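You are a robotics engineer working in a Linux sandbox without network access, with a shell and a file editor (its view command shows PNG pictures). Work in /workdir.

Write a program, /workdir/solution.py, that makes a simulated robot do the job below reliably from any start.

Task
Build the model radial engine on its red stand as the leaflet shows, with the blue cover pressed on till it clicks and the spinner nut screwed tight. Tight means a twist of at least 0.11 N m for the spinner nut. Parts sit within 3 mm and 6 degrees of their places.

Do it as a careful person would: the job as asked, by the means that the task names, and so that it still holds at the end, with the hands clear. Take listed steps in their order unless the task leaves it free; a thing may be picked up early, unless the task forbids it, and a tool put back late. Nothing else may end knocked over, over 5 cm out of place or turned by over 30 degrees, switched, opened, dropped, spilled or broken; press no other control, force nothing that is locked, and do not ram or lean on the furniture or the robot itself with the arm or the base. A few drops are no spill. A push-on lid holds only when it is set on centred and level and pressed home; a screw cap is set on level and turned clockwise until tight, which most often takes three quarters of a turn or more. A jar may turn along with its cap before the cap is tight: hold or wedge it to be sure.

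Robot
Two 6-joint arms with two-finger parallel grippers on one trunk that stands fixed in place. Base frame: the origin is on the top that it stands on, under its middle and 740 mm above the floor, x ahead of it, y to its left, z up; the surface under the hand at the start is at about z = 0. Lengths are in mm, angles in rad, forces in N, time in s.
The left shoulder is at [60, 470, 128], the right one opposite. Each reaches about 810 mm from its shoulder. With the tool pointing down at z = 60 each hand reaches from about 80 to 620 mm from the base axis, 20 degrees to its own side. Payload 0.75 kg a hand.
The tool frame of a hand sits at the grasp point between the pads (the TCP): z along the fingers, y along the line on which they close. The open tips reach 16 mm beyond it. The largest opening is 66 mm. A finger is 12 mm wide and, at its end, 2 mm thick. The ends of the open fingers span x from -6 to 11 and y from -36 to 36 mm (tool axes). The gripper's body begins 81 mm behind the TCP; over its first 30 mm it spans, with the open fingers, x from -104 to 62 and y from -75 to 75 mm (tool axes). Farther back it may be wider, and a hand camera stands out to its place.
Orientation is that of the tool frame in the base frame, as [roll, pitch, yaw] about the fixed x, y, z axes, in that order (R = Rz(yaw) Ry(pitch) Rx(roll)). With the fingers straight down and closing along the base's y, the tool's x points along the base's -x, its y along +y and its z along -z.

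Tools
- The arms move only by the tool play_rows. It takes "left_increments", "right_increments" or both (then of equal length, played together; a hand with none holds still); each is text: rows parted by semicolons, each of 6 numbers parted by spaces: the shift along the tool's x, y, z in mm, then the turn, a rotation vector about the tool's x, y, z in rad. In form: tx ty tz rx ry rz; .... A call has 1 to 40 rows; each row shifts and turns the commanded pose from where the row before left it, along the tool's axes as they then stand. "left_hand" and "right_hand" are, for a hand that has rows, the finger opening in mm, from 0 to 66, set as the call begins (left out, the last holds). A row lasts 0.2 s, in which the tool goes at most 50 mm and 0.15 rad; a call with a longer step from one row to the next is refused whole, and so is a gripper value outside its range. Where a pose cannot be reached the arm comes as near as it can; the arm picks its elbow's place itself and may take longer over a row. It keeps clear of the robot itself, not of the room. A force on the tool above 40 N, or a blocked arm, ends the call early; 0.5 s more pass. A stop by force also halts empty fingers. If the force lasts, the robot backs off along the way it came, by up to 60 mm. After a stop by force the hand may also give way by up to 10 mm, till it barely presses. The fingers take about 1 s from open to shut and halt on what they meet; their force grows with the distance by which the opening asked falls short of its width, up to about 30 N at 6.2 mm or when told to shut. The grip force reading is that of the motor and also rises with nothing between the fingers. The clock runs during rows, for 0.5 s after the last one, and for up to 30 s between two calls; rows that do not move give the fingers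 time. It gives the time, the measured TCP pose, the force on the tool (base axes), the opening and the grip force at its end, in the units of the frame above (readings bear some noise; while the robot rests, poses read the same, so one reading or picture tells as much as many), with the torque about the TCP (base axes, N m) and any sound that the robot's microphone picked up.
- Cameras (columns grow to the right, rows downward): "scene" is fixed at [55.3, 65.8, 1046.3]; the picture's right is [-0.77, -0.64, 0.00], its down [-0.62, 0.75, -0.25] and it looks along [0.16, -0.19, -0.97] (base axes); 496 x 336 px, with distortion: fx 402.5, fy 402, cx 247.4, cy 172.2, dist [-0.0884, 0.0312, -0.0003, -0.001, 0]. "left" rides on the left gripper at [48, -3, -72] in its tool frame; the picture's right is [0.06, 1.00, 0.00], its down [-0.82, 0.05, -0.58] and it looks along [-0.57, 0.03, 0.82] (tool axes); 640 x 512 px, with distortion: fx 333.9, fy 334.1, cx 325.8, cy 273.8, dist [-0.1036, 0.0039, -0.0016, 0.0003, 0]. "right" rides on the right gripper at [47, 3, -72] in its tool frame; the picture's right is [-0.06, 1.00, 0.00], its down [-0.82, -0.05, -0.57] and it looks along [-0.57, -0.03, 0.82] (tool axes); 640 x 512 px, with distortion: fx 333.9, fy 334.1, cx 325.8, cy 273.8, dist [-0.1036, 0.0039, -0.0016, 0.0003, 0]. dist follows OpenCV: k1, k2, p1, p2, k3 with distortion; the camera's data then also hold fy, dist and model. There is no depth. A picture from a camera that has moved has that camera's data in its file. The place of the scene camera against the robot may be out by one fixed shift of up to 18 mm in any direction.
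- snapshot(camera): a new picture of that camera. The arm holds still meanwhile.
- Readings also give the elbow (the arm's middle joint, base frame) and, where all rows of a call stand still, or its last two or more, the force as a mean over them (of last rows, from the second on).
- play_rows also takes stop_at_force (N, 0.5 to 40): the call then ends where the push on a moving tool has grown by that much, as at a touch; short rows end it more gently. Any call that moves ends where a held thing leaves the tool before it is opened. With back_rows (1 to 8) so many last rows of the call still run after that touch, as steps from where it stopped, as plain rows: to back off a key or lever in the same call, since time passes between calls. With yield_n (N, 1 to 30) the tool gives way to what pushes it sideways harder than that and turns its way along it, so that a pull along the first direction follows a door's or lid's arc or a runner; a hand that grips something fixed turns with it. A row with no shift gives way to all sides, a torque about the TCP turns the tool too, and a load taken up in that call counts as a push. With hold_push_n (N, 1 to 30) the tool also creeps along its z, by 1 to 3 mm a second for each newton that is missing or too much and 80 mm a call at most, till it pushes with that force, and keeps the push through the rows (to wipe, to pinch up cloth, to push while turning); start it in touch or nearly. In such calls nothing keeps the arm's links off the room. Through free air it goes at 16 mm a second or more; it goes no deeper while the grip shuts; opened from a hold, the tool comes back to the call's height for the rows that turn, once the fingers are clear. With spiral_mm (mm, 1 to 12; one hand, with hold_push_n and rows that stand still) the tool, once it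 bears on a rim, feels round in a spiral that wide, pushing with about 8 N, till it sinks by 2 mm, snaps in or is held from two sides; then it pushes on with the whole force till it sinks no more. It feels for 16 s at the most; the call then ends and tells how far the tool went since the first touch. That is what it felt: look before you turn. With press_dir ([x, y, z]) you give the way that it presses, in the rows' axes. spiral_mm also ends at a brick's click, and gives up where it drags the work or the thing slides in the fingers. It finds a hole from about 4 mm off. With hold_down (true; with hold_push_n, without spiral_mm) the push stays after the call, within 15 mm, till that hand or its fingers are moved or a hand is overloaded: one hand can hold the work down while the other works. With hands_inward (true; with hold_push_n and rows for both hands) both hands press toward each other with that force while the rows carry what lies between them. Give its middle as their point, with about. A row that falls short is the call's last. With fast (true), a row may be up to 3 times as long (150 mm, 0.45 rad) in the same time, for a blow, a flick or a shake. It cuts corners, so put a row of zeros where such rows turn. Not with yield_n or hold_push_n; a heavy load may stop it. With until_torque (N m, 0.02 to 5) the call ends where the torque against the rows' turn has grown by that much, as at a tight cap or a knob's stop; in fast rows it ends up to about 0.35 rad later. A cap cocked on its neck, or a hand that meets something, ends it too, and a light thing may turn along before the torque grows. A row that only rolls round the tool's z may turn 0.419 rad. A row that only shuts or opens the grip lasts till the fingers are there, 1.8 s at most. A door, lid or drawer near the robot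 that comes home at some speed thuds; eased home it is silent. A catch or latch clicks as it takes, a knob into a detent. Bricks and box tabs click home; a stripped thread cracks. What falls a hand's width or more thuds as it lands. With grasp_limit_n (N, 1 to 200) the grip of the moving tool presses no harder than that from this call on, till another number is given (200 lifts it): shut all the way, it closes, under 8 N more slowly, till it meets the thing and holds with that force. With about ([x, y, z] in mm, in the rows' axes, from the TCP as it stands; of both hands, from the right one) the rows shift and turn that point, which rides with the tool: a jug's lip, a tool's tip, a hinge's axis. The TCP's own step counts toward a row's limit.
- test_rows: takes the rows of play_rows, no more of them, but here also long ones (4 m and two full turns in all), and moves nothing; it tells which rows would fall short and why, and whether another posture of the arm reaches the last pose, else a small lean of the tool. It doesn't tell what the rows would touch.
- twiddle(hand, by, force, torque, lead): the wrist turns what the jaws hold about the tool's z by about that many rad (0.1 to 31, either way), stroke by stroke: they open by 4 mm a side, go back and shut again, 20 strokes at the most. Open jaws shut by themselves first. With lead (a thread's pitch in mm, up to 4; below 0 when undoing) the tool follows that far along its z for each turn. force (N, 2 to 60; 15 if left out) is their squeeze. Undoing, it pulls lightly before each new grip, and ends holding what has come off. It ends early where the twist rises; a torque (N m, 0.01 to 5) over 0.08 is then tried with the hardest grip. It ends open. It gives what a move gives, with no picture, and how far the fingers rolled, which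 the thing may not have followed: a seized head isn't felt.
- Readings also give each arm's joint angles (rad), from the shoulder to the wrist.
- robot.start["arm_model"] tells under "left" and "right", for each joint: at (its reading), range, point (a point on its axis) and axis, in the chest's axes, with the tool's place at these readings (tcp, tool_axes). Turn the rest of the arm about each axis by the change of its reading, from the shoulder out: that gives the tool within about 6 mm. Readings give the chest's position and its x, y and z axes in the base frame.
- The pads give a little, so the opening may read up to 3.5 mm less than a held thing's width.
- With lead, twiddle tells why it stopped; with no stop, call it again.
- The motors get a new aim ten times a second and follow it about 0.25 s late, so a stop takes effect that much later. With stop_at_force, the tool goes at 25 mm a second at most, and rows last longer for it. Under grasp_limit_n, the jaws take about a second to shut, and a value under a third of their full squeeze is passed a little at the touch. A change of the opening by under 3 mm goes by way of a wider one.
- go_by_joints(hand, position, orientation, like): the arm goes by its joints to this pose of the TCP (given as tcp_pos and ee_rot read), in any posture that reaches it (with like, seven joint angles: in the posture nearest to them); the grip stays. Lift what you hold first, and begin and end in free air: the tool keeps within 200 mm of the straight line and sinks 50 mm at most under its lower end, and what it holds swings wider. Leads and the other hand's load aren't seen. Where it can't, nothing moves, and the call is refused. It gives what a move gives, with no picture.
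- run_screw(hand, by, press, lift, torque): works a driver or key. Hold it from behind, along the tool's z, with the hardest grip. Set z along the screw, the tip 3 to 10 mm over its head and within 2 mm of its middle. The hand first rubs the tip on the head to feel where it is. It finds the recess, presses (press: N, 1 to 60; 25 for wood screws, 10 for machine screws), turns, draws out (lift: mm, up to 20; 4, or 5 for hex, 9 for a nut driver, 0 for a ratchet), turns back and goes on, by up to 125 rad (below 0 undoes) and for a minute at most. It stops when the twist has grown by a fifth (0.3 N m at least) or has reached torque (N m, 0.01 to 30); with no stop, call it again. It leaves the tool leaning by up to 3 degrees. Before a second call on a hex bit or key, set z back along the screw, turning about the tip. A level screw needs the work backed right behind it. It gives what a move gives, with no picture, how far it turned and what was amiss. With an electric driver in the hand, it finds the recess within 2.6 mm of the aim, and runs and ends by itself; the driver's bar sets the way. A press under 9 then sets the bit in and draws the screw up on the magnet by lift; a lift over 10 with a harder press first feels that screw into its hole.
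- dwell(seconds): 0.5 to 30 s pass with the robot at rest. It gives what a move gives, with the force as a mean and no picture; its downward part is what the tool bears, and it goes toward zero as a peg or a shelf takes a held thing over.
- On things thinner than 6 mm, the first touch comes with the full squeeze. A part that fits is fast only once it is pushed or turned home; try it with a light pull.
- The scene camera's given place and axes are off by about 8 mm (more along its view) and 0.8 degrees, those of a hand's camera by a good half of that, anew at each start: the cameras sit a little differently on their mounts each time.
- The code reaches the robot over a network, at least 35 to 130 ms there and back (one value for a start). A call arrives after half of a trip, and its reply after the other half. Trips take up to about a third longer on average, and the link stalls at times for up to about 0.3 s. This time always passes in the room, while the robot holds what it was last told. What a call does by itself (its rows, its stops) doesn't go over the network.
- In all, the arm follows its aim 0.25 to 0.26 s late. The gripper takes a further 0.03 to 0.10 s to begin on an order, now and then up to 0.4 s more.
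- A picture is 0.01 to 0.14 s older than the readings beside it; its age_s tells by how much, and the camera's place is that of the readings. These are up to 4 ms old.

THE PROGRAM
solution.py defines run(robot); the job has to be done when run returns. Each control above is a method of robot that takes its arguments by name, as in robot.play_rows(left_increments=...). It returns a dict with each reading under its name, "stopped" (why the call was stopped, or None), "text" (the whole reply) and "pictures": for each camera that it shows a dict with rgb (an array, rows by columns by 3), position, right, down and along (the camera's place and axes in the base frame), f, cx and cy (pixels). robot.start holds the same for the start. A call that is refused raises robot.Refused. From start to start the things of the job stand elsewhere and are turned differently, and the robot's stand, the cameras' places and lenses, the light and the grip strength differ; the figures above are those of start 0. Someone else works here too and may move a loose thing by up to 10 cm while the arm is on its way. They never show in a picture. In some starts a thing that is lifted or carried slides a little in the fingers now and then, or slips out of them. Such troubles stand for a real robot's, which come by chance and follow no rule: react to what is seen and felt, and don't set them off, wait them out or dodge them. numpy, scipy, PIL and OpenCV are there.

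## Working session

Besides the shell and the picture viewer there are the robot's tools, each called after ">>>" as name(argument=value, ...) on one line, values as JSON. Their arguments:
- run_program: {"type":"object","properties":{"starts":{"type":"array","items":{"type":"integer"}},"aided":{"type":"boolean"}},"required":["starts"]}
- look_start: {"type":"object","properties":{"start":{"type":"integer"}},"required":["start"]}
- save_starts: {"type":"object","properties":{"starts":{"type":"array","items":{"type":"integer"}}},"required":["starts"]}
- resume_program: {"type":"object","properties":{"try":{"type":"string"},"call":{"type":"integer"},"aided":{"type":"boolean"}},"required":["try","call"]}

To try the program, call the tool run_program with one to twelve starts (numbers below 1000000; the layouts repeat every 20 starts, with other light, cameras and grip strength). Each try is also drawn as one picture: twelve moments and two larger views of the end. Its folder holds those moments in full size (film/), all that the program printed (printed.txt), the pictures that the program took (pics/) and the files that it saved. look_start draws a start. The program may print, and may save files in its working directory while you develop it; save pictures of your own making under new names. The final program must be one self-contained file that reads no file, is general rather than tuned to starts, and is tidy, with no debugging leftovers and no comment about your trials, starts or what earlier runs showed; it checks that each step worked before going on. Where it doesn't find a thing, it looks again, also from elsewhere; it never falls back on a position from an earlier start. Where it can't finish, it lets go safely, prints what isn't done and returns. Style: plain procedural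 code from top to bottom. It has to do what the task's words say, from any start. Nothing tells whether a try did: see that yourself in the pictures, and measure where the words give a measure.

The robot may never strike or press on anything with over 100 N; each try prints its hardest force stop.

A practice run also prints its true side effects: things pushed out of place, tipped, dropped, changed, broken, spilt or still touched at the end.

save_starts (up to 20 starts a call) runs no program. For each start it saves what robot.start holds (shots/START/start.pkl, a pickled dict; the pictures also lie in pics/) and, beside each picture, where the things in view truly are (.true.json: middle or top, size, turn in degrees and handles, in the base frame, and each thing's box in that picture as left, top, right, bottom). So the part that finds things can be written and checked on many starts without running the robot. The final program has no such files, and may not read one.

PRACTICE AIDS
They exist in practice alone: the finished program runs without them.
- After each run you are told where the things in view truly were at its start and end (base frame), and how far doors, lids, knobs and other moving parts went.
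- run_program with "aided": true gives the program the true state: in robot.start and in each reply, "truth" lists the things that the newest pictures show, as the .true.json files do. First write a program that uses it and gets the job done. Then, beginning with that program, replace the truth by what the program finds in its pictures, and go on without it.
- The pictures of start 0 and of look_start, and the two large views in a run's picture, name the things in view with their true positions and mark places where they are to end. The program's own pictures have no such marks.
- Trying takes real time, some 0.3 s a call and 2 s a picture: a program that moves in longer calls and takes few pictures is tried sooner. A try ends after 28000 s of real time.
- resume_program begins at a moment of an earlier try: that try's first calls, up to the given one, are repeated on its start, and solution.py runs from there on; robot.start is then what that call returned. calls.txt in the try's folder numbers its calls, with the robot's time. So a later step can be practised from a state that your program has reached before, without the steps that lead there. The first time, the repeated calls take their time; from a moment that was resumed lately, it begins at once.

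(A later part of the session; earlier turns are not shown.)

View /workdir/v/scenes0.png

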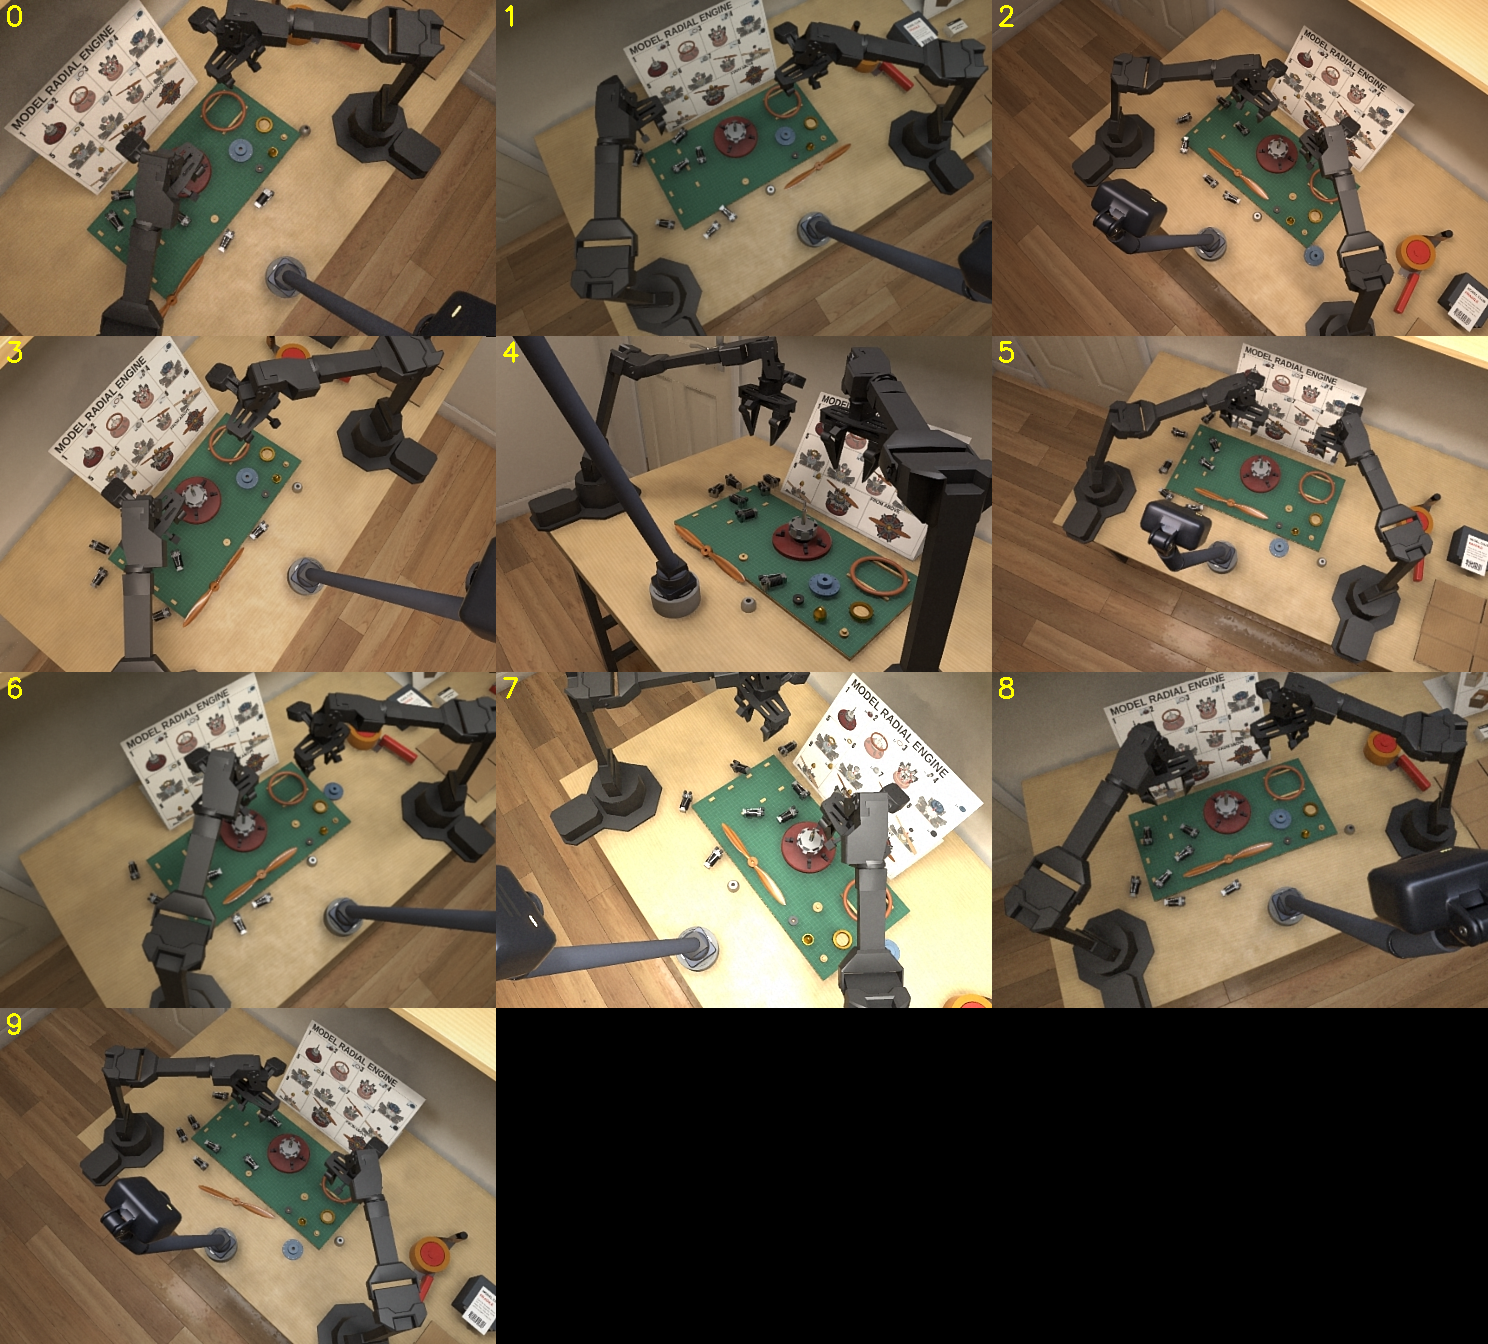

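View /workdir/v/scenes1.png

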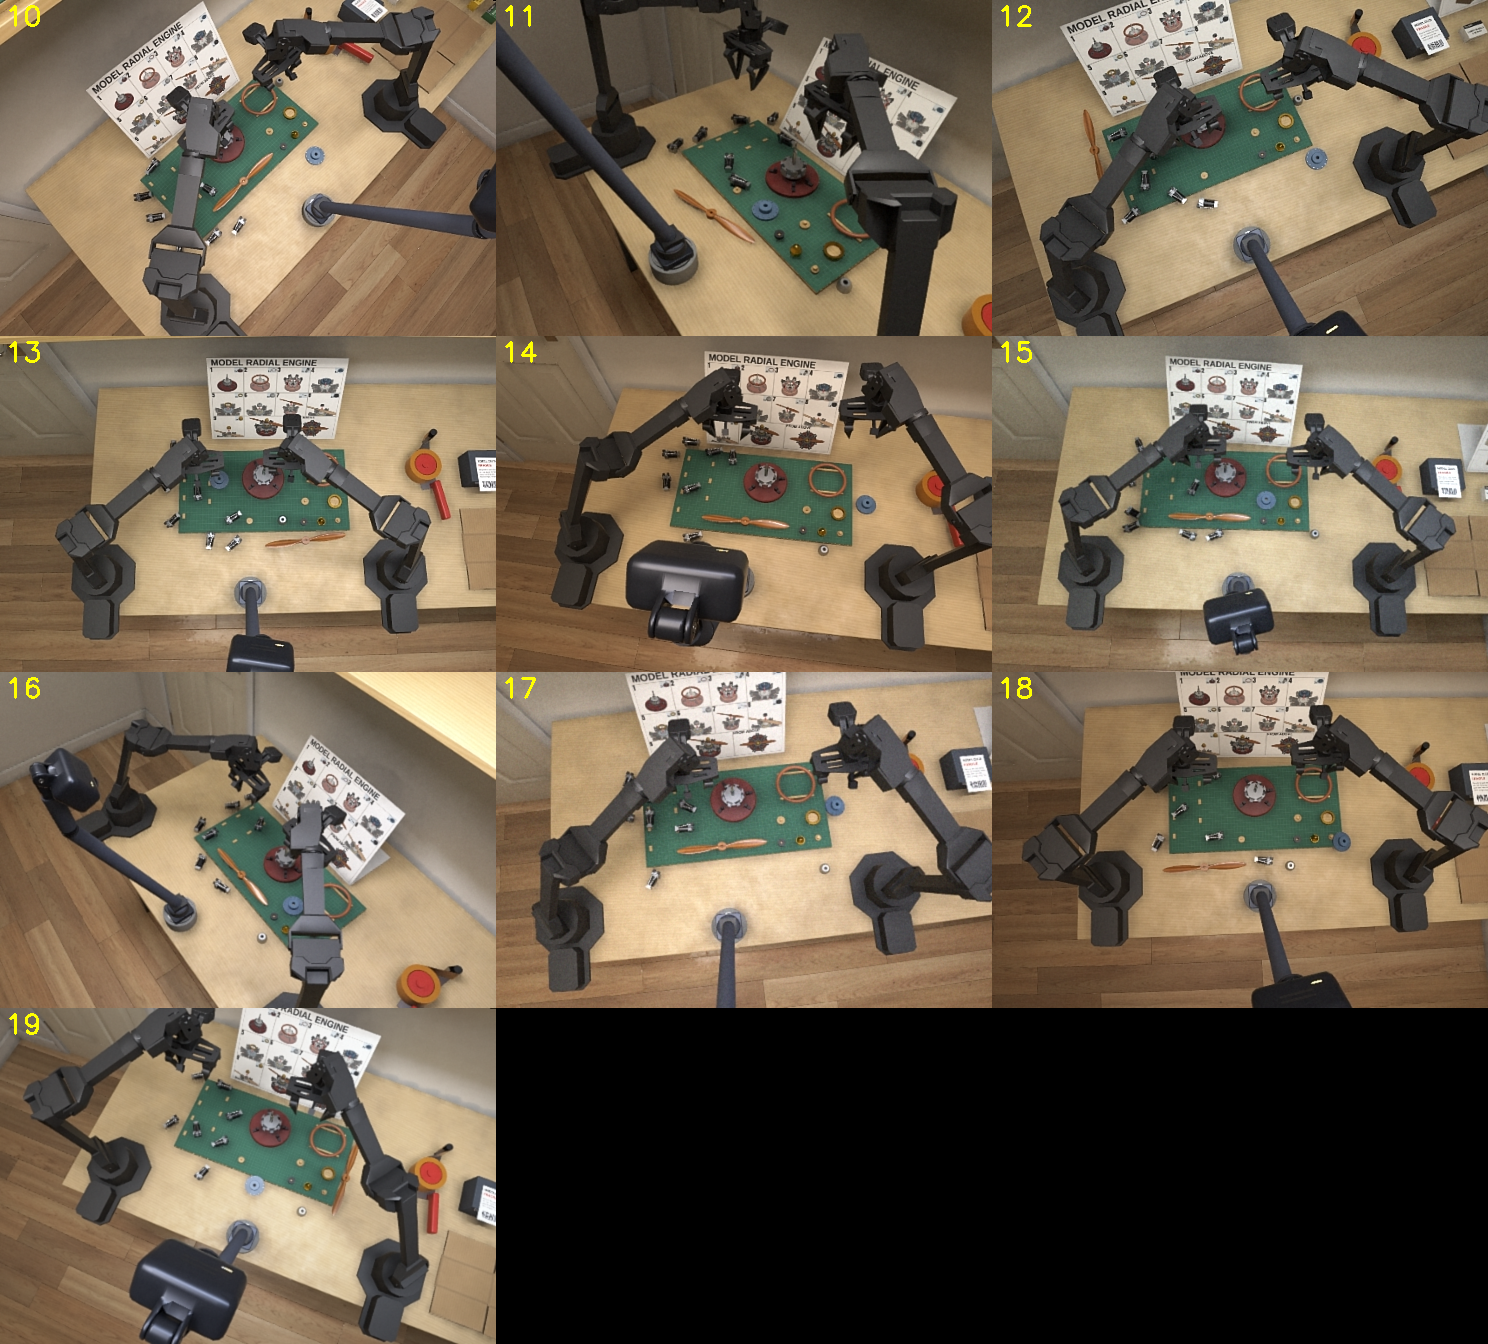

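```bash
cd /workdir; python3 -c "
import json,pickle
for s in range(20):
    th={}
    for c in ['scene','left','right']:
        for t in json.load(open(f'shots/{s}/pics/000_{c}.true.json'))['things']:
            k=(t['name'],tuple(t['centre']))
            if k not in th: th[k]=t
    o=[]
    for k in sorted(th):
        t=th[k]; n=t['name'].split()[-1][:4]
        if t['name'] in('exhaust ring','ignition ring','hub spacer','spinner nut','engine project board'):
            if t['tilt']==0 and t['yaw']==-90: continue
        o.append('%s(%d,%d,%d|%d%s)'%(n,*t['centre'],t['yaw'],'/T%d'%t['tilt'] if t['tilt'] else ''))
    print(s,' '.join(o).replace('cyli',''))
"; grep -E "==|exhaust|ignition|spacer|spinner|crank" truth_all.txt | awk '/==/{printf "\n%s ",$3; next}{printf "%s %s %s %s| ",$1,$3,$4,$5}'
```

```text
0 cove(293,-186,28|-90) cran(373,-50,73|-90) (166,-124,12|-90/T90) (173,22,14|-78) (299,50,25|-177) (346,150,25|77) (384,72,25|124) (424,163,25|-12) (456,100,25|46) hous(194,-344,15|57/T24) prop(185,220,12|-87/T32)
1 cove(293,-86,28|-90) cran(373,50,73|-90) (154,258,14|-74) (172,193,18|-162/T10) (240,368,14|-131) (372,177,25|165) (372,245,26|99/T2) (462,203,25|-70) (472,352,14|-40) hous(170,45,9|40) prop(159,-127,6|-87)
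2 cove(192,-260,16|-96/T10) cran(373,50,73|-90) (153,148,14|-90) (156,56,14|105) (185,297,21|-148/T20) (255,376,14|-26) (361,196,25|-97) (396,317,25|-88) (498,351,14|-63) hous(167,-45,9|172) prop(231,98,24|-90)
3 cove(293,-136,28|-90) cran(373,0,73|-90) (177,-31,14|-100) (259,310,14|-123) (308,168,27|-35/T5) (378,246,26|-134/T2) (435,140,25|-15) (458,333,14|-86) (509,267,14|12) hous(161,-203,9|51) prop(188,165,13|-91/T39)
4 cove(243,-186,28|-90) cran(323,-50,73|-90) (171,-107,25|158) (292,113,25|165) (320,180,25|-84) (321,274,14|-160) (385,276,14|87) (415,181,25|-115) (476,211,14|-93) hous(99,-112,9|99) prop(135,74,12|-90/T32)
5 cove(108,-155,10|98) cran(323,0,73|-90) (119,154,14|116) (126,264,14|-105) (221,313,12|177/T90) (280,182,25|77) (358,189,25|45) (359,328,14|97) (462,261,14|161) hous(116,-300,9|66) prop(181,48,24|-90)
6 cove(309,-264,10|53) cran(373,50,73|-90) (161,230,14|-11) (172,142,14|-102) (217,353,18|119/T10) (317,208,25|73) (348,367,14|28) (427,184,25|167) (467,375,14|162) hous(175,-48,9|135) prop(231,98,24|-90)
7 cove(360,-269,10|-130) cran(373,50,73|-90) (159,169,14|16) (189,346,14|40) (314,208,26|-37/T2) (369,341,21|110/T20) (381,150,25|-4) (457,189,25|-90) (518,321,14|-178) hous(159,81,9|51) prop(231,98,24|-90)
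8 cove(243,-86,28|-90) cran(323,50,73|-90) (103,121,14|-78) (122,275,14|-107) (190,286,25|120) (202,367,14|-26) (240,208,26|-73/T2) (301,172,25|-140) (329,291,25|167) hous(144,-269,9|-133) prop(181,98,24|-90)
9 cove(142,-168,10|-167) cran(373,50,73|-90) (152,239,14|-88) (181,358,14|-109) (219,248,25|-80) (242,364,14|-106) (262,116,25|84) (381,370,14|-60) (428,164,25|88) hous(259,-258,9|-158) prop(136,65,6|-71)
10 cove(129,-135,10|77) cran(373,50,73|-90) (144,207,14|-77) (174,286,14|-89) (224,381,14|-58) (291,194,25|-166) (345,370,14|55) (422,354,18|57/T10) (473,272,25|-81) hous(402,-252,9|52) prop(231,98,24|-90)
11 cove(248,4,21|171) cran(373,50,73|-90) (196,361,14|-153) (248,111,25|115) (269,191,25|53) (278,363,14|25) (424,354,18|124/T10) (463,178,25|100) (516,305,14|-152) hous(255,-250,9|-87) prop(140,76,6|-76)
12 cove(154,-273,10|-69) cran(373,0,73|-90) (153,70,12|61/T90) (203,277,25|-70/T1) (204,139,25|30/T1) (279,208,25|162) (351,152,25|130) (432,124,25|97) (437,237,25|-90) hous(340,-297,9|130) prop(427,319,6|-5)
13 cove(371,96,23|-76/T3) cran(373,-50,73|-90) (157,51,14|-49) (169,126,14|-10) (237,245,20|129/T16) (240,51,25|123) (326,166,25|-174) (359,278,14|34) (486,250,14|-178) hous(231,-109,20|113) prop(165,-183,6|97)
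14 cove(287,-374,10|-119) cran(323,-50,73|-90) (118,150,14|113) (272,179,25|120) (290,269,14|11) (396,275,14|97) (398,65,25|-172) (413,129,25|112) (451,216,14|92) hous(122,-244,9|54) prop(181,-2,24|-90)
15 cove(293,-86,28|-90) cran(373,50,73|-90) (171,79,14|-64) (171,165,14|-109) (193,347,20|112/T16) (237,346,18|61/T90) (329,155,25|156) (358,369,14|-161) (487,353,14|-156) hous(186,-247,9|-4) prop(231,98,24|-90)
16 cove(293,-186,28|-90) cran(373,-50,73|-90) (155,127,12|33/T90) (159,7,14|107) (240,259,14|27) (242,194,25|-2) (386,264,14|-34) (405,126,27|-145/T4) (472,258,14|-20) hous(155,-206,9|68) prop(231,-2,24|-90)
17 cove(322,-360,16|96/T10) cran(373,-50,73|-90) (157,211,14|-33) (299,103,25|-90) (342,206,25|-4) (357,283,14|-107) (365,91,25|59) (416,199,25|141) (472,272,14|-25) hous(133,-298,9|15) prop(231,-2,24|-90)
18 cove(159,-274,23|-52/T12) cran(323,0,73|-90) (111,-19,14|-99) (181,315,12|-31/T90) (192,132,25|-82) (281,239,25|-55) (370,303,18|122/T10) (406,127,25|-148) (473,274,14|-115) hous(91,-103,9|-60) prop(98,169,6|-88)
19 cove(166,26,16|20/T11) cran(373,50,73|-90) (144,200,14|161) (260,184,25|-47) (269,372,14|-33) (273,275,25|-149) (367,180,25|133) (462,254,25|88) (474,358,14|-57) hous(143,-144,9|-71) prop(302,-244,6|-1)

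0 crankcase -50, 73] yaw| exhaust [401, -246, 23]| hub [223, -178, 22]| ignition [289, -282, 23]| spinner [223, -234, 30]| 
1 crankcase 50, 73] yaw| exhaust [401, -146, 23]| hub [223, -78, 22]| ignition [289, -182, 23]| spinner [223, -134, 30]| 
2 crankcase 50, 73] yaw| exhaust [401, -146, 23]| hub [223, -78, 22]| ignition [289, -182, 23]| spinner [223, -134, 30]| 
3 crankcase 0, 73] yaw| exhaust [401, -196, 23]| hub [223, -128, 22]| ignition [289, -232, 23]| spinner [223, -184, 30]| 
4 crankcase -50, 73] yaw| exhaust [351, -246, 23]| hub [173, -178, 22]| ignition [239, -282, 23]| spinner [173, -234, 30]| 
5 crankcase 0, 73] yaw| exhaust [351, -196, 23]| hub [173, -128, 22]| ignition [239, -232, 23]| spinner [173, -184, 30]| 
6 crankcase 50, 73] yaw| exhaust [401, -146, 23]| hub [223, -78, 22]| ignition [289, -182, 23]| spinner [223, -134, 30]| 
7 crankcase 50, 73] yaw| exhaust [401, -146, 23]| hub [223, -78, 22]| ignition [289, -182, 23]| spinner [223, -134, 30]| 
8 crankcase 50, 73] yaw| exhaust [351, -146, 23]| hub [173, -78, 22]| ignition [239, -182, 23]| spinner [173, -134, 30]| 
9 crankcase 50, 73] yaw| exhaust [401, -146, 23]| hub [223, -78, 22]| ignition [289, -182, 23]| spinner [223, -134, 30]| 
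10 crankcase 50, 73] yaw| exhaust [401, -146, 23]| hub [223, -78, 22]| ignition [289, -182, 23]| spinner [223, -134, 30]| 
11 crankcase 50, 73] yaw| exhaust [401, -146, 23]| hub [223, -78, 22]| ignition [289, -182, 23]| spinner [223, -134, 30]| 
12 crankcase 0, 73] yaw| exhaust [401, -196, 23]| hub [223, -128, 22]| ignition [289, -232, 23]| spinner [223, -184, 30]| 
13 crankcase -50, 73] yaw| exhaust [401, -246, 23]| hub [223, -178, 22]| ignition [289, -282, 23]| spinner [223, -234, 30]| 
14 crankcase -50, 73] yaw| exhaust [351, -246, 23]| hub [173, -178, 22]| ignition [239, -282, 23]| spinner [173, -234, 30]| 
15 crankcase 50, 73] yaw| exhaust [401, -146, 23]| hub [223, -78, 22]| ignition [289, -182, 23]| spinner [223, -134, 30]| 
16 crankcase -50, 73] yaw| exhaust [401, -246, 23]| hub [223, -178, 22]| ignition [289, -282, 23]| spinner [223, -234, 30]| 
17 crankcase -50, 73] yaw| exhaust [401, -246, 23]| hub [223, -178, 22]| ignition [289, -282, 23]| spinner [223, -234, 30]| 
18 crankcase 0, 73] yaw| exhaust [351, -196, 23]| hub [173, -128, 22]| ignition [239, -232, 23]| spinner [173, -184, 30]| 
19 crankcase 50, 73] yaw| exhaust [401, -146, 23]| hub [223, -78, 22]| ignition [289, -182, 23]| spinner [223, -134, 30]| 
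```

>>> look_start(start=4)

```text
time_s: 0.0
left_tcp_pos: [338.9, 102.6, 234.5]
left_ee_rot: [3.13, -0.009, -3.142]
left_force: [0.1, 0.6, -0.1]
left_ft_torque: [0.0, 0.02, 0.01]
left_grip_width: 66.0
left_finger_force: 0.0
left_joint angles: [0.922, 0.389, 0.0, 1.011, 0.0, 1.756, 0.92]
left_elbow: [162.0, 336.0, 382.9]
right_tcp_pos: [314.2, -163.7, 261.3]
right_ee_rot: [-3.136, -0.007, -3.14]
right_force: [-0.2, 0.8, 0.5]
right_ft_torque: [-0.03, -0.01, -0.01]
right_grip_width: 66.0
right_finger_force: 0.0
right_joint angles: [0.878, 0.148, 0.0, 1.272, 0.002, 1.73, 0.874]
right_elbow: [126.0, -391.0, 416.0]
chest position: [-0.0, -0.1, 128.1]
chest axes: [[1.0, 0.0004, 0.0], [-0.0004, 1.0, 0.0], [0.0, 0.0, 1.0]]
pictures: runs/002_start4/pics/000_scene.png, runs/002_start4/pics/000_right.png, runs/002_start4/pics/000_left.png
```

View /workdir/runs/002_start4/pics/000_left.png

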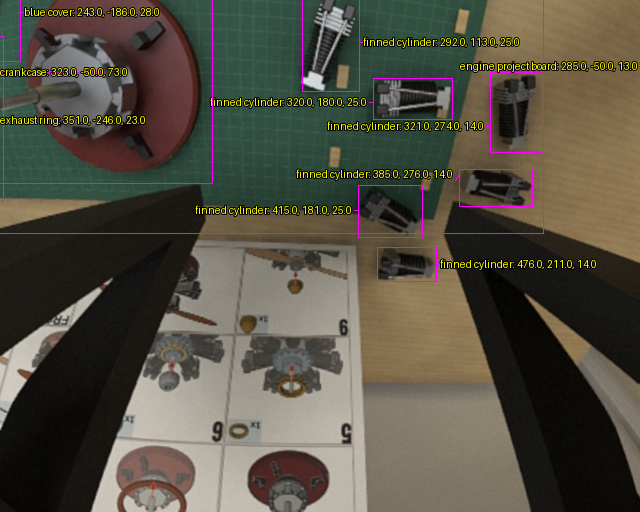

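```bash
mkdir -p /workdir/dev && cd /workdir && cat > dev/base0.py <<'EOF'
import numpy as np, cv2, pickle, time
from scipy.spatial.transform import Rotation as Rot
np.set_printoptions(precision=2, suppress=True, linewidth=150)
LOG=[]
def rpy(r): return Rot.from_euler('xyz', r).as_matrix()
def rv(v): return Rot.from_rotvec(v).as_matrix()
def lg(R): return Rot.from_matrix(R).as_rotvec()
DOWN=np.diag([-1.,1,-1])
def down(yaw=0,pitch=0,roll=0):
    return rv([0,0,np.radians(yaw)])@rv([0,np.radians(pitch),0])@rv([np.radians(roll),0,0])@DOWN
class S: pass
def init(robot):
    S.robot=robot; S.r=robot.start
    S.cmd={h:pose(h) for h in('left','right')}
def pose(h): return np.array(S.r[h+'_tcp_pos'],float), rpy(S.r[h+'_ee_rot'])
def rows(p0,R0,p1,R1,step=30,turn=.12,n=None):
    w=lg(R0.T@R1)
    n=n or max(1,int(np.ceil(max(np.linalg.norm(p1-p0)/step,np.linalg.norm(w)/turn))))
    out=[];R=R0
    for i in range(n):
        out.append(np.r_[R.T@(p1-p0)/n,w/n]); R=R@rv(w/n)
    return out
def txt(rs): return '; '.join(' '.join('%.4f'%x for x in r) for r in rs)
def play(h,rs,grip=None,**k):
    a={h+'_increments':txt(rs)}
    if grip is not None: a[h+'_hand']=grip
    S.r=S.robot.play_rows(**a,**k)
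    LOG.append({x:y for x,y in S.r.items() if x!='pictures' and not (isinstance(y,dict) and 'rgb' in y)})
    return S.r
def move(h,p,R,grip=None,step=30,still=0,**k):
    p=np.array(p,float)
    rs=rows(*S.cmd[h],p,R,step)+[np.zeros(6)]*still
    for i in range(0,len(rs),40): play(h,rs[i:i+40],grip,**k)
    S.cmd[h]=(p,R)
    q,Q=pose(h)
    print(h,'cmd',p,'err',q-p,np.degrees(lg(Q@R.T)),'F',S.r[h+'_force'],'stop',S.r['stopped'],'t',S.r['time_s'],list(S.r.get('pictures',{})))
def snap(c,name=None):
    r=S.robot.snapshot(camera=c)
    pic=r['pictures'][c]
    if name:
        pickle.dump(r,open(name+'.pkl','wb'))
    return r
def lookat(h,target,dist,az,el):
    """tool pose so that the camera looks at target from dist; az = heading of view, el = downward angle"""
    R=down(az,-(55.2-el))
    along=R@np.array([-.57,0,.82]); c=np.array(target,float)-along*dist
    return c-R@np.array([48,0,-72.]),R
EOF
cat dev/base0.py > solution.py; cat >> solution.py <<'EOF'
def run(robot):
    init(robot)
    print([a for a in dir(robot) if not a.startswith('_')])
    print(robot.start.keys())
    print(robot.start.get('truth'))
    import os; print(os.getcwd(), os.listdir('.'))
    move('right',[250,-350,250],down())
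    print(S.r.keys()); print(S.r['text'])
    C=np.array([373,50,0.])
    for i,(y,z) in enumerate([(150,250),(50,250),(-30,250),(150,170),(50,170),(-30,170)]):
        move('left',[470 if z>200 else 440,y,z],down(0,-25))
        r=snap('left','leaf%d'%i)
    print(r.keys()); print(r['text'])
    move('left',[330,100,250],down())
    k=0
    for az,el,d in [(0,90,200),(0,55,190),(-45,55,190),(-90,55,190),(45,55,190),(-60,25,190),(-90,25,190)]:
        p,R=lookat('left',C+[0,0,60],d,az,el)
        move('left',p,R); snap('left','case%d'%k); k+=1
    p,R=S.cmd['left']; move('left',p+[0,0,100],R)
    for az,el,d in [(0,90,150),(0,55,130),(-90,55,130),(90,55,130)]:
        p,R=lookat('left',[427,184,25],d,az,el)
        move('left',p+[0,0,40],R);move('left',p,R); snap('left','cyl%d'%k); k+=1
    snap('scene','sc')
    pickle.dump(LOG,open('log.pkl','wb'))
EOF
```

```text
(no output)
```

>>> run_program(starts=[6], aided=true)

```text
start 6: the program ran to its end; ended at 55 s after 42 calls; force stops 0; side effects: none; picture: runs/003_start6/film.png
truly, at the start (base frame, mm): exhaust ring middle [401.0, -146.0, 23.0], turned -90.0 degrees; finned cylinder middle [161.0, 230.0, 14.0], turned -11.0 degrees; finned cylinder middle [427.0, 184.0, 25.0], turned 167.0 degrees; finned cylinder middle [317.0, 208.0, 25.0], turned 73.0 degrees; finned cylinder middle [217.0, 353.0, 18.0], turned 119.0 degrees; finned cylinder middle [467.0, 375.0, 14.0], turned 162.0 degrees; finned cylinder middle [172.0, 142.0, 14.0], turned -102.0 degrees; finned cylinder middle [348.0, 367.0, 14.0], turned 28.0 degrees; ignition ring middle [289.0, -182.0, 23.0], turned -90.0 degrees; gear housing middle [175.0, -48.0, 9.0], turned 135.0 degrees; wooden propeller middle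 [231.0, 98.0, 24.0], turned -90.0 degrees; hub spacer middle [223.0, -78.0, 22.0], turned -90.0 degrees; blue cover middle [309.0, -264.0, 10.0], turned 53.0 degrees; spinner nut middle [223.0, -134.0, 30.0], turned -90.0 degrees; crankcase middle [373.0, 50.0, 73.0], turned -90.0 degrees; engine project board middle [335.0, 50.0, 13.0], turned -90.0 degrees
truly, at the end (base frame, mm): exhaust ring middle [401.0, -146.0, 23.0], turned -90.0 degrees; finned cylinder middle [161.0, 230.0, 14.0], turned -11.0 degrees; finned cylinder middle [427.0, 184.0, 25.0], turned 167.0 degrees; finned cylinder middle [372.0, 278.0, 25.0], turned 46.0 degrees; finned cylinder middle [217.0, 353.0, 18.0], turned 119.0 degrees; finned cylinder middle [467.0, 375.0, 14.0], turned 162.0 degrees; finned cylinder middle [172.0, 142.0, 14.0], turned -102.0 degrees; finned cylinder middle [348.0, 367.0, 14.0], turned 28.0 degrees; ignition ring middle [289.0, -182.0, 23.0], turned -90.0 degrees; gear housing middle [175.0, -48.0, 9.0], turned 135.0 degrees; wooden propeller middle [231.0, 98.0, 24.0], turned -90.0 degrees; hub spacer middle [223.0, -78.0, 22.0], turned -90.0 degrees; blue cover middle [309.0, -264.0, 10.0], turned 53.0 degrees; spinner nut middle [223.0, -134.0, 30.0], turned -90.0 degrees; crankcase middle [373.0, 50.0, 73.0], turned -90.0 degrees; engine project board middle [335.0, 50.0, 13.0], turned -90.0 degrees
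.9, -4.6] stop None t 5.6 []
left cmd [470. -30. 250.] err [-0.8 88.7  3.1] [-0.34 -0.21 -0.07] F [-5.4, 8.6, -2.6] stop None t 6.6 []
left cmd [440. 150. 170.] err [ 0.1 85.5 -9. ] [ 0.55  0.82 -0.13] F [14.0, -12.2, 2.3] stop None t 9.0 []
left cmd [440.  50. 170.] err [-1.  91.2  3.2] [-0.45 -0.1  -0.12] F [-11.4, 14.0, -5.8] stop None t 10.6 []
left cmd [440. -30. 170.] err [-1.3 91.2  4.4] [-0.34 -0.1  -0.07] F [-12.8, 19.3, -6.0] stop None t 12.0 []
dict_keys(['stopped', 'text', 'taken', 'truth', 'pictures'])
taken
left cmd [330. 100. 250.] err [ 2.3 83.1 -6.1] [ 0.21 -0.11 -0.21] F [12.2, -14.2, 6.2] stop None t 14.2 []
left cmd [371.31  50.   173.21] err [-1.31 88.9   3.09] [-0.31 -0.77 -0.16] F [-22.2, 16.9, -8.1] stop None t 16.0 []
left cmd [312.41  50.   143.59] err [ 1.99 86.8  -7.59] [0.49 0.72 0.03] F [12.0, -15.0, 1.9] stop None t 17.9 []
left cmd [330.15  92.85 143.59] err [ 0.15 85.85 -7.39] [ 0.36  0.49 -0.01] F [11.5, -12.3, 1.3] stop None t 20.4 []
left cmd [373.   110.59 143.59] err [-4.4  88.51  3.21] [-0.37 -0.38  0.19] F [-12.5, 10.6, -4.4] stop None t 22.6 []
left cmd [330.15   7.15 143.59] err [-0.55 90.85  4.01] [-0.65 -0.53 -0.28] F [-11.0, 16.7, -5.9] stop None t 27.4 []
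left cmd [325.87 131.64 102.09] err [-0.97 85.86 -3.49] [-0.11  0.54 -0.5 ] F [12.6, -10.0, -1.7] stop None t 31.4 []
left cmd [373.   144.27 102.09] err [-5.1  87.63  3.31] [-0.4  -0.42 -0.03] F [-13.9, 4.4, -1.9] stop None t 33.2 []
left cmd [373.   144.27 202.09] err [ -2.8   87.93 -10.79] [ 0.17  1.37 -0.21] F [0.5, -2.0, -9.0] stop None t 34.8 []
left cmd [425.31 184.   128.28] err [-2.31 86.3   2.12] [-0.65 -0.59 -0.74] F [-21.5, 8.1, -4.3] stop None t 38.6 []
left cmd [425.31 184.    88.28] err [ 0.19 85.1   6.72] [-0.98 -0.76 -0.23] F [3.8, -1.8, 5.7] stop None t 39.6 []
left cmd [400.78 184.    99.51] err [ 1.12 87.2  -7.31] [-0.09  1.4  -0.21] F [17.0, -8.7, 0.0] stop None t 41.6 []
left cmd [400.78 184.    59.51] err [ 3.52 85.9   7.19] [-1.07 -0.71 -0.22] F [2.6, -1.3, 6.4] stop None t 42.7 []
left cmd [427.   210.22  99.51] err [-4.6  87.18 -9.91] [ 0.03  1.18 -0.11] F [-3.5, 0.7, -9.0] stop None t 46.3 []
left cmd [427.   210.22  59.51] err [-0.1  84.98  7.49] [-1.01 -1.01 -0.32] F [3.2, -1.6, 6.3] stop None t 47.3 []
left cmd [427.   157.78  99.51] err [-2.5  88.82  2.69] [-0.72 -0.2  -0.3 ] F [-10.3, 7.3, -2.3] stop None t 53.6 []
left cmd [427.   157.78  59.51] err [ 1.   84.82 10.69] [-0.89 -0.78 -0.29] F [3.8, -0.6, 5.5] stop None t 54.6 []
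```

```bash
cd /workdir/runs/003_start6; ls . pics; cut -c1-420 printed.txt | head -48; head -8 calls.txt | cut -c1-300
```

```text
.:
calls.txt
case0.pkl
case1.pkl
case2.pkl
case3.pkl
case4.pkl
case5.pkl
case6.pkl
cyl10.pkl
cyl7.pkl
cyl8.pkl
cyl9.pkl
film
film.png
leaf0.pkl
leaf1.pkl
leaf2.pkl
leaf3.pkl
leaf4.pkl
leaf5.pkl
log.pkl
pics
printed.txt
sc.pkl
solution.py

pics:
000_left.json
000_left.png
000_right.json
000_right.png
000_scene.json
000_scene.png
003_left.json
003_left.png
006_left.json
006_left.png
008_left.json
008_left.png
010_left.json
010_left.png
012_left.json
012_left.png
015_left.json
015_left.png
019_left.json
019_left.png
021_left.json
021_left.png
023_left.json
023_left.png
026_left.json
026_left.png
028_left.json
028_left.png
031_left.json
031_left.png
033_left.json
033_left.png
038_left.json
038_left.png
041_left.json
041_left.png
045_left.json
045_left.png
049_left.json
049_left.png
050_scene.json
050_scene.png
['Refused', 'start']
dict_keys(['stopped', 'text', 'time_s', 'left_tcp_pos', 'left_ee_rot', 'left_force', 'left_ft_torque', 'left_grip_width', 'left_finger_force', 'left_joint angles', 'left_elbow', 'right_tcp_pos', 'right_ee_rot', 'right_force', 'right_ft_torque', 'right_grip_width', 'right_finger_force', 'right_joint angles', 'right_elbow', 'chest position', 'chest axes', 'truth', 'pictures', 'arm_model'])
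[{'name': 'exhaust ring', 'centre': [401.0, -146.0, 23.0], 'size': [123.0, 123.0, 10.0], 'yaw': -90.0, 'tilt': 0, 'foot_top_z': [18.0, 28.0]}, {'name': 'finned cylinder', 'centre': [161.0, 230.0, 14.0], 'size': [57.0, 25.0, 28.0], 'yaw': -11.0, 'tilt': 0, 'foot_top_z': [0.0, 28.0]}, {'name': 'finned cylinder', 'centre': [427.0, 184.0, 25.0], 'size': [57.0, 25.0, 28.0], 'yaw': 167.0, 'tilt': 0, 'foot_top_z': [11.0, 39
/workdir/runs/003_start6 ['.link', 'solution.py', 'printed.txt', 'pics']
right cmd [ 250. -350.  250.] err [2.3 3.  1. ] [ 0.09  0.11 -0.09] F [9.2, 7.0, 5.3] stop None t 2.2 []
dict_keys(['stopped', 'text', 'time_s', 'left_tcp_pos', 'left_ee_rot', 'left_force', 'left_ft_torque', 'left_grip_width', 'left_finger_force', 'left_joint angles', 'left_elbow', 'right_tcp_pos', 'right_ee_rot', 'right_force', 'right_ft_torque', 'right_grip_width', 'right_finger_force', 'right_joint angles', 'right_elbow', "right joints allow a turn about the tool's z of", 'chest position', 'chest axes', 'truth', 'pic
time_s: 2.2
left_tcp_pos: [331.5, 124.9, 268.4]
left_ee_rot: [3.131, -0.011, -3.141]
left_force: [-7.1, 9.0, -8.2]
left_ft_torque: [-0.21, -0.24, 0.01]
left_grip_width: 66.0
left_finger_force: 0.1
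left_joint angles: [0.904, 0.323, 0.0, 0.997, 0.003, 1.838, 0.902]
left_elbow: [154.2, 350.9, 394.0]
right_tcp_pos: [252.3, -347.0, 251.0]
right_ee_rot: [3.14, -0.002, 3.14]
right_force: [9.2, 7.0, 5.3]
right_ft_torque: [0.1, -0.41, -0.04]
right_grip_width: 66.0
right_finger_force: 0.1
right_joint angles: [0.567, -0.428, 0.0, 1.915, 0.003, 1.656, 0.567]
right_elbow: [0.9, -508.2, 425.9]
right joints allow a turn about the tool's z of: [2.443, -3.491]
chest position: [-0.0, -0.0, 128.0]
chest axes: [[1.0, 0.0, 0.0], [0.0, 1.0, 0.0], [0.0, 0.0, 1.0]]
left cmd [470. 150. 250.] err [-2.9 -0.1 10. ] [-0.81 -0.21  0.23] F [0.6, -2.8, 7.5] stop None t 3.8 []
left cmd [470.  50. 250.] err [-0.2 10.7  3.9] [-0.29 -0.1  -0.04] F [-9.3, 11.9, -4.6] stop None t 5.6 []
left cmd [470. -30. 250.] err [-0.8 88.7  3.1] [-0.34 -0.21 -0.07] F [-5.4, 8.6, -2.6] stop None t 6.6 []
left cmd [440. 150. 170.] err [ 0.1 85.5 -9. ] [ 0.55  0.82 -0.13] F [14.0, -12.2, 2.3] stop None t 9.0 []
left cmd [440.  50. 170.] err [-1.  91.2  3.2] [-0.45 -0.1  -0.12] F [-11.4, 14.0, -5.8] stop None t 10.6 []
left cmd [440. -30. 170.] err [-1.3 91.2  4.4] [-0.34 -0.1  -0.07] F [-12.8, 19.3, -6.0] stop None t 12.0 []
dict_keys(['stopped', 'text', 'taken', 'truth', 'pictures'])
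taken
left cmd [330. 100. 250.] err [ 2.3 83.1 -6.1] [ 0.21 -0.11 -0.21] F [12.2, -14.2, 6.2] stop None t 14.2 []
left cmd [371.31  50.   173.21] err [-1.31 88.9   3.09] [-0.31 -0.77 -0.16] F [-22.2, 16.9, -8.1] stop None t 16.0 []
left cmd [312.41  50.   143.59] err [ 1.99 86.8  -7.59] [0.49 0.72 0.03] F [12.0, -15.0, 1.9] stop None t 17.9 []
left cmd [330.15  92.85 143.59] err [ 0.15 85.85 -7.39] [ 0.36  0.49 -0.01] F [11.5, -12.3, 1.3] stop None t 20.4 []
left cmd [373.   110.59 143.59] err [-4.4  88.51  3.21] [-0.37 -0.38  0.19] F [-12.5, 10.6, -4.4] stop None t 22.6 []
left cmd [330.15   7.15 143.59] err [-0.55 90.85  4.01] [-0.65 -0.53 -0.28] F [-11.0, 16.7, -5.9] stop None t 27.4 []
left cmd [325.87 131.64 102.09] err [-0.97 85.86 -3.49] [-0.11  0.54 -0.5 ] F [12.6, -10.0, -1.7] stop None t 31.4 []
left cmd [373.   144.27 102.09] err [-5.1  87.63  3.31] [-0.4  -0.42 -0.03] F [-13.9, 4.4, -1.9] stop None t 33.2 []
left cmd [373.   144.27 202.09] err [ -2.8   87.93 -10.79] [ 0.17  1.37 -0.21] F [0.5, -2.0, -9.0] stop None t 34.8 []
left cmd [425.31 184.   128.28] err [-2.31 86.3   2.12] [-0.65 -0.59 -0.74] F [-21.5, 8.1, -4.3] stop None t 38.6 []
left cmd [425.31 184.    88.28] err [ 0.19 85.1   6.72] [-0.98 -0.76 -0.23] F [3.8, -1.8, 5.7] stop None t 39.6 []
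left cmd [400.78 184.    99.51] err [ 1.12 87.2  -7.31] [-0.09  1.4  -0.21] F [17.0, -8.7, 0.0] stop None t 41.6 []
left cmd [400.78 184.    59.51] err [ 3.52 85.9   7.19] [-1.07 -0.71 -0.22] F [2.6, -1.3, 6.4] stop None t 42.7 []
left cmd [427.   210.22  99.51] err [-4.6  87.18 -9.91] [ 0.03  1.18 -0.11] F [-3.5, 0.7, -9.0] stop None t 46.3 []
1 2.2 s play_rows
2 3.8 s play_rows
3 4.0 s snapshot
4 5.6 s play_rows
5 5.8 s snapshot
6 6.6 s play_rows
7 6.8 s snapshot
8 9.0 s play_rows
```

View /workdir/runs/003_start6/film.png

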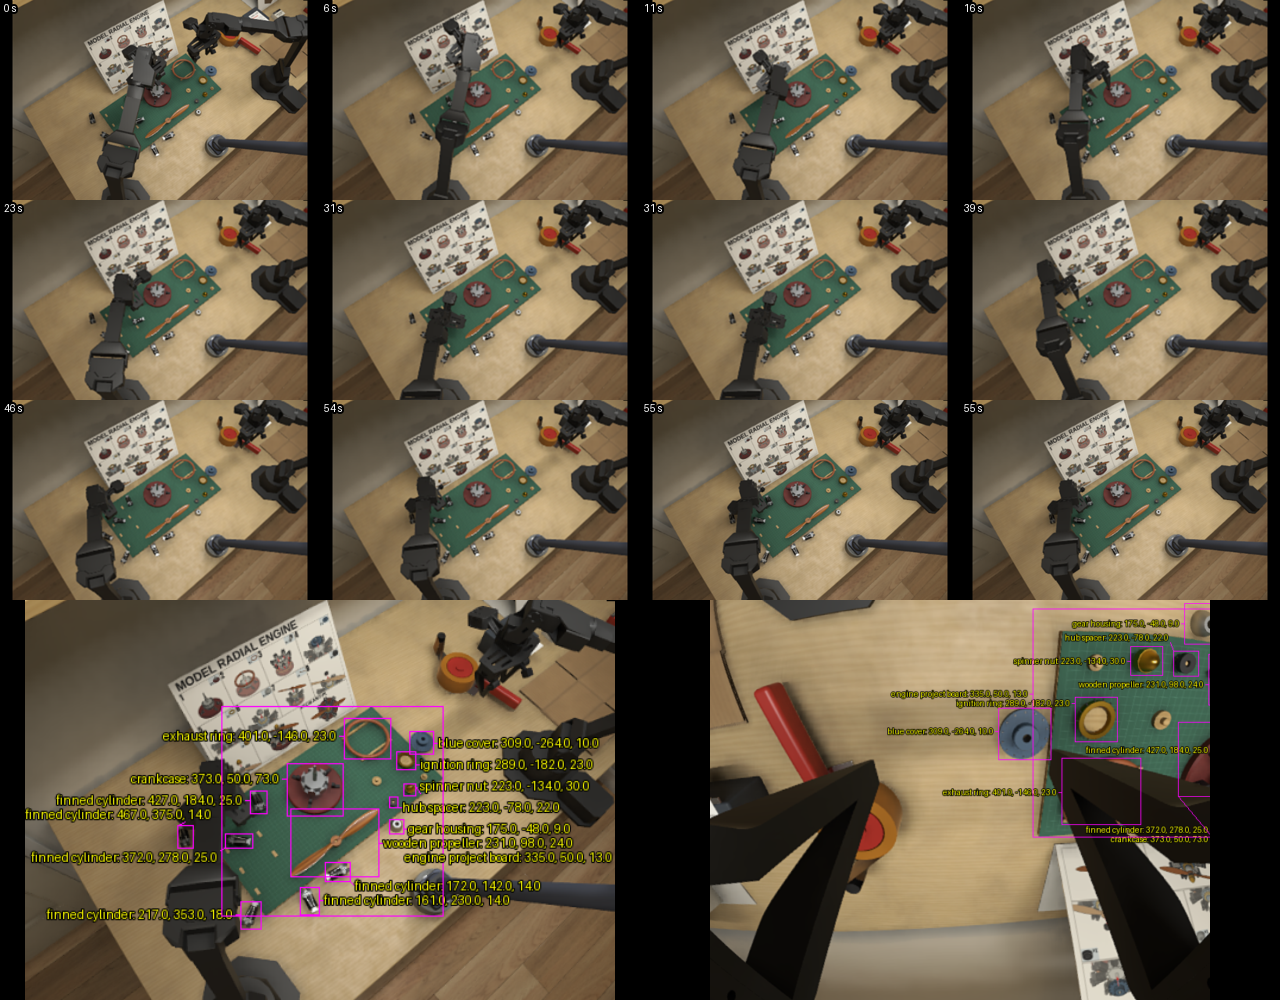

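```bash
cd /workdir/runs/003_start6; python3 -c "
import pickle
L=pickle.load(open('log.pkl','rb'))
for i in (2,3):
    print([ (k,v) for k,v in L[i].items() if k not in L[1] or k=='stopped']); print([l for l in L[i]['text'].split('\n') if not l.startswith(('right','chest'))])
"
cat > /workdir/dev/mont.py <<'EOF'
import sys,cv2,numpy as np,pickle
def load(f):
    if f.endswith('.pkl'):
        r=pickle.load(open(f,'rb')); return list(r['pictures'].values())[0]['rgb'][:,:,::-1].copy()
    return cv2.imread(f)
def mont(ims,out,cols=2,s=1,labels=None):
    ims=[cv2.resize(i,None,fx=s,fy=s,interpolation=cv2.INTER_CUBIC if s>=1 else cv2.INTER_AREA) for i in ims]
    H=max(i.shape[0] for i in ims);W=max(i.shape[1] for i in ims)
    ims=[cv2.copyMakeBorder(i if i.ndim==3 else cv2.cvtColor(i,cv2.COLOR_GRAY2BGR),0,H-i.shape[0],0,W-i.shape[1],0) for i in ims]
    if labels:
        for i,l in zip(ims,labels): cv2.putText(i,str(l),(3,16),0,.5,(0,255,255),1)
    while len(ims)%cols: ims.append(ims[0]*0)
    cv2.imwrite(out,np.vstack([np.hstack(ims[i:i+cols]) for i in range(0,len(ims),cols)]))
if __name__=='__main__':
    out,cols,s=sys.argv[1],int(sys.argv[2]),float(sys.argv[3]); fs=sys.argv[4:]
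    rot=False
    if fs[0]=='-r': rot=True; fs=fs[1:]
    mont([load(f)[::-1,::-1].copy() if rot else load(f) for f in fs],out,cols,s,[f.split('/')[-1] for f in fs])
EOF
python3 /workdir/dev/mont.py /workdir/v/a.png 2 1.3 -r leaf0.pkl leaf1.pkl leaf4.pkl leaf5.pkl
```

```text
[('stopped', None), ('left hand out of reach, approached as far as the arm can', 'row 4 (row 4: the arm is stretched; short by 9.0 mm and 0.0 rad)')]
['time_s: 5.6', 'left_tcp_pos: [469.8, 60.7, 253.9]', 'left_ee_rot: [-3.136, 0.438, -3.14]', 'left_force: [-9.3, 11.9, -4.6]', 'left_ft_torque: [-0.3, -0.14, -0.12]', 'left_grip_width: 66.0', 'left_finger_force: 0.1', 'left_joint angles: [0.899, 0.801, 0.0, 0.281, -0.342, 1.761, 0.782]', 'left_elbow: [220.1, 268.9, 294.3]', 'left hand out of reach, approached as far as the arm can: row 4 (row 4: the arm is stretched; short by 9.0 mm and 0.0 rad)', "left joints allow a turn about the tool's z of: [3.84, -2.269]"]
[('stopped', None), ('left hand out of reach, approached as far as the arm can', 'row 1 (row 1: the arm is stretched; short by 26.0 mm and 0.0 rad)')]
['time_s: 6.6', 'left_tcp_pos: [469.2, 58.7, 253.1]', 'left_ee_rot: [-3.135, 0.44, -3.14]', 'left_force: [-5.4, 8.6, -2.6]', 'left_ft_torque: [-0.27, -0.12, -0.13]', 'left_grip_width: 66.0', 'left_finger_force: 0.1', 'left_joint angles: [0.902, 0.819, 0.0, 0.25, -0.344, 1.773, 0.782]', 'left_elbow: [221.0, 266.1, 288.9]', 'left hand out of reach, approached as far as the arm can: row 1 (row 1: the arm is stretched; short by 26.0 mm and 0.0 rad)', "left joints allow a turn about the tool's z of: [3.84, -2.269]"]
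```

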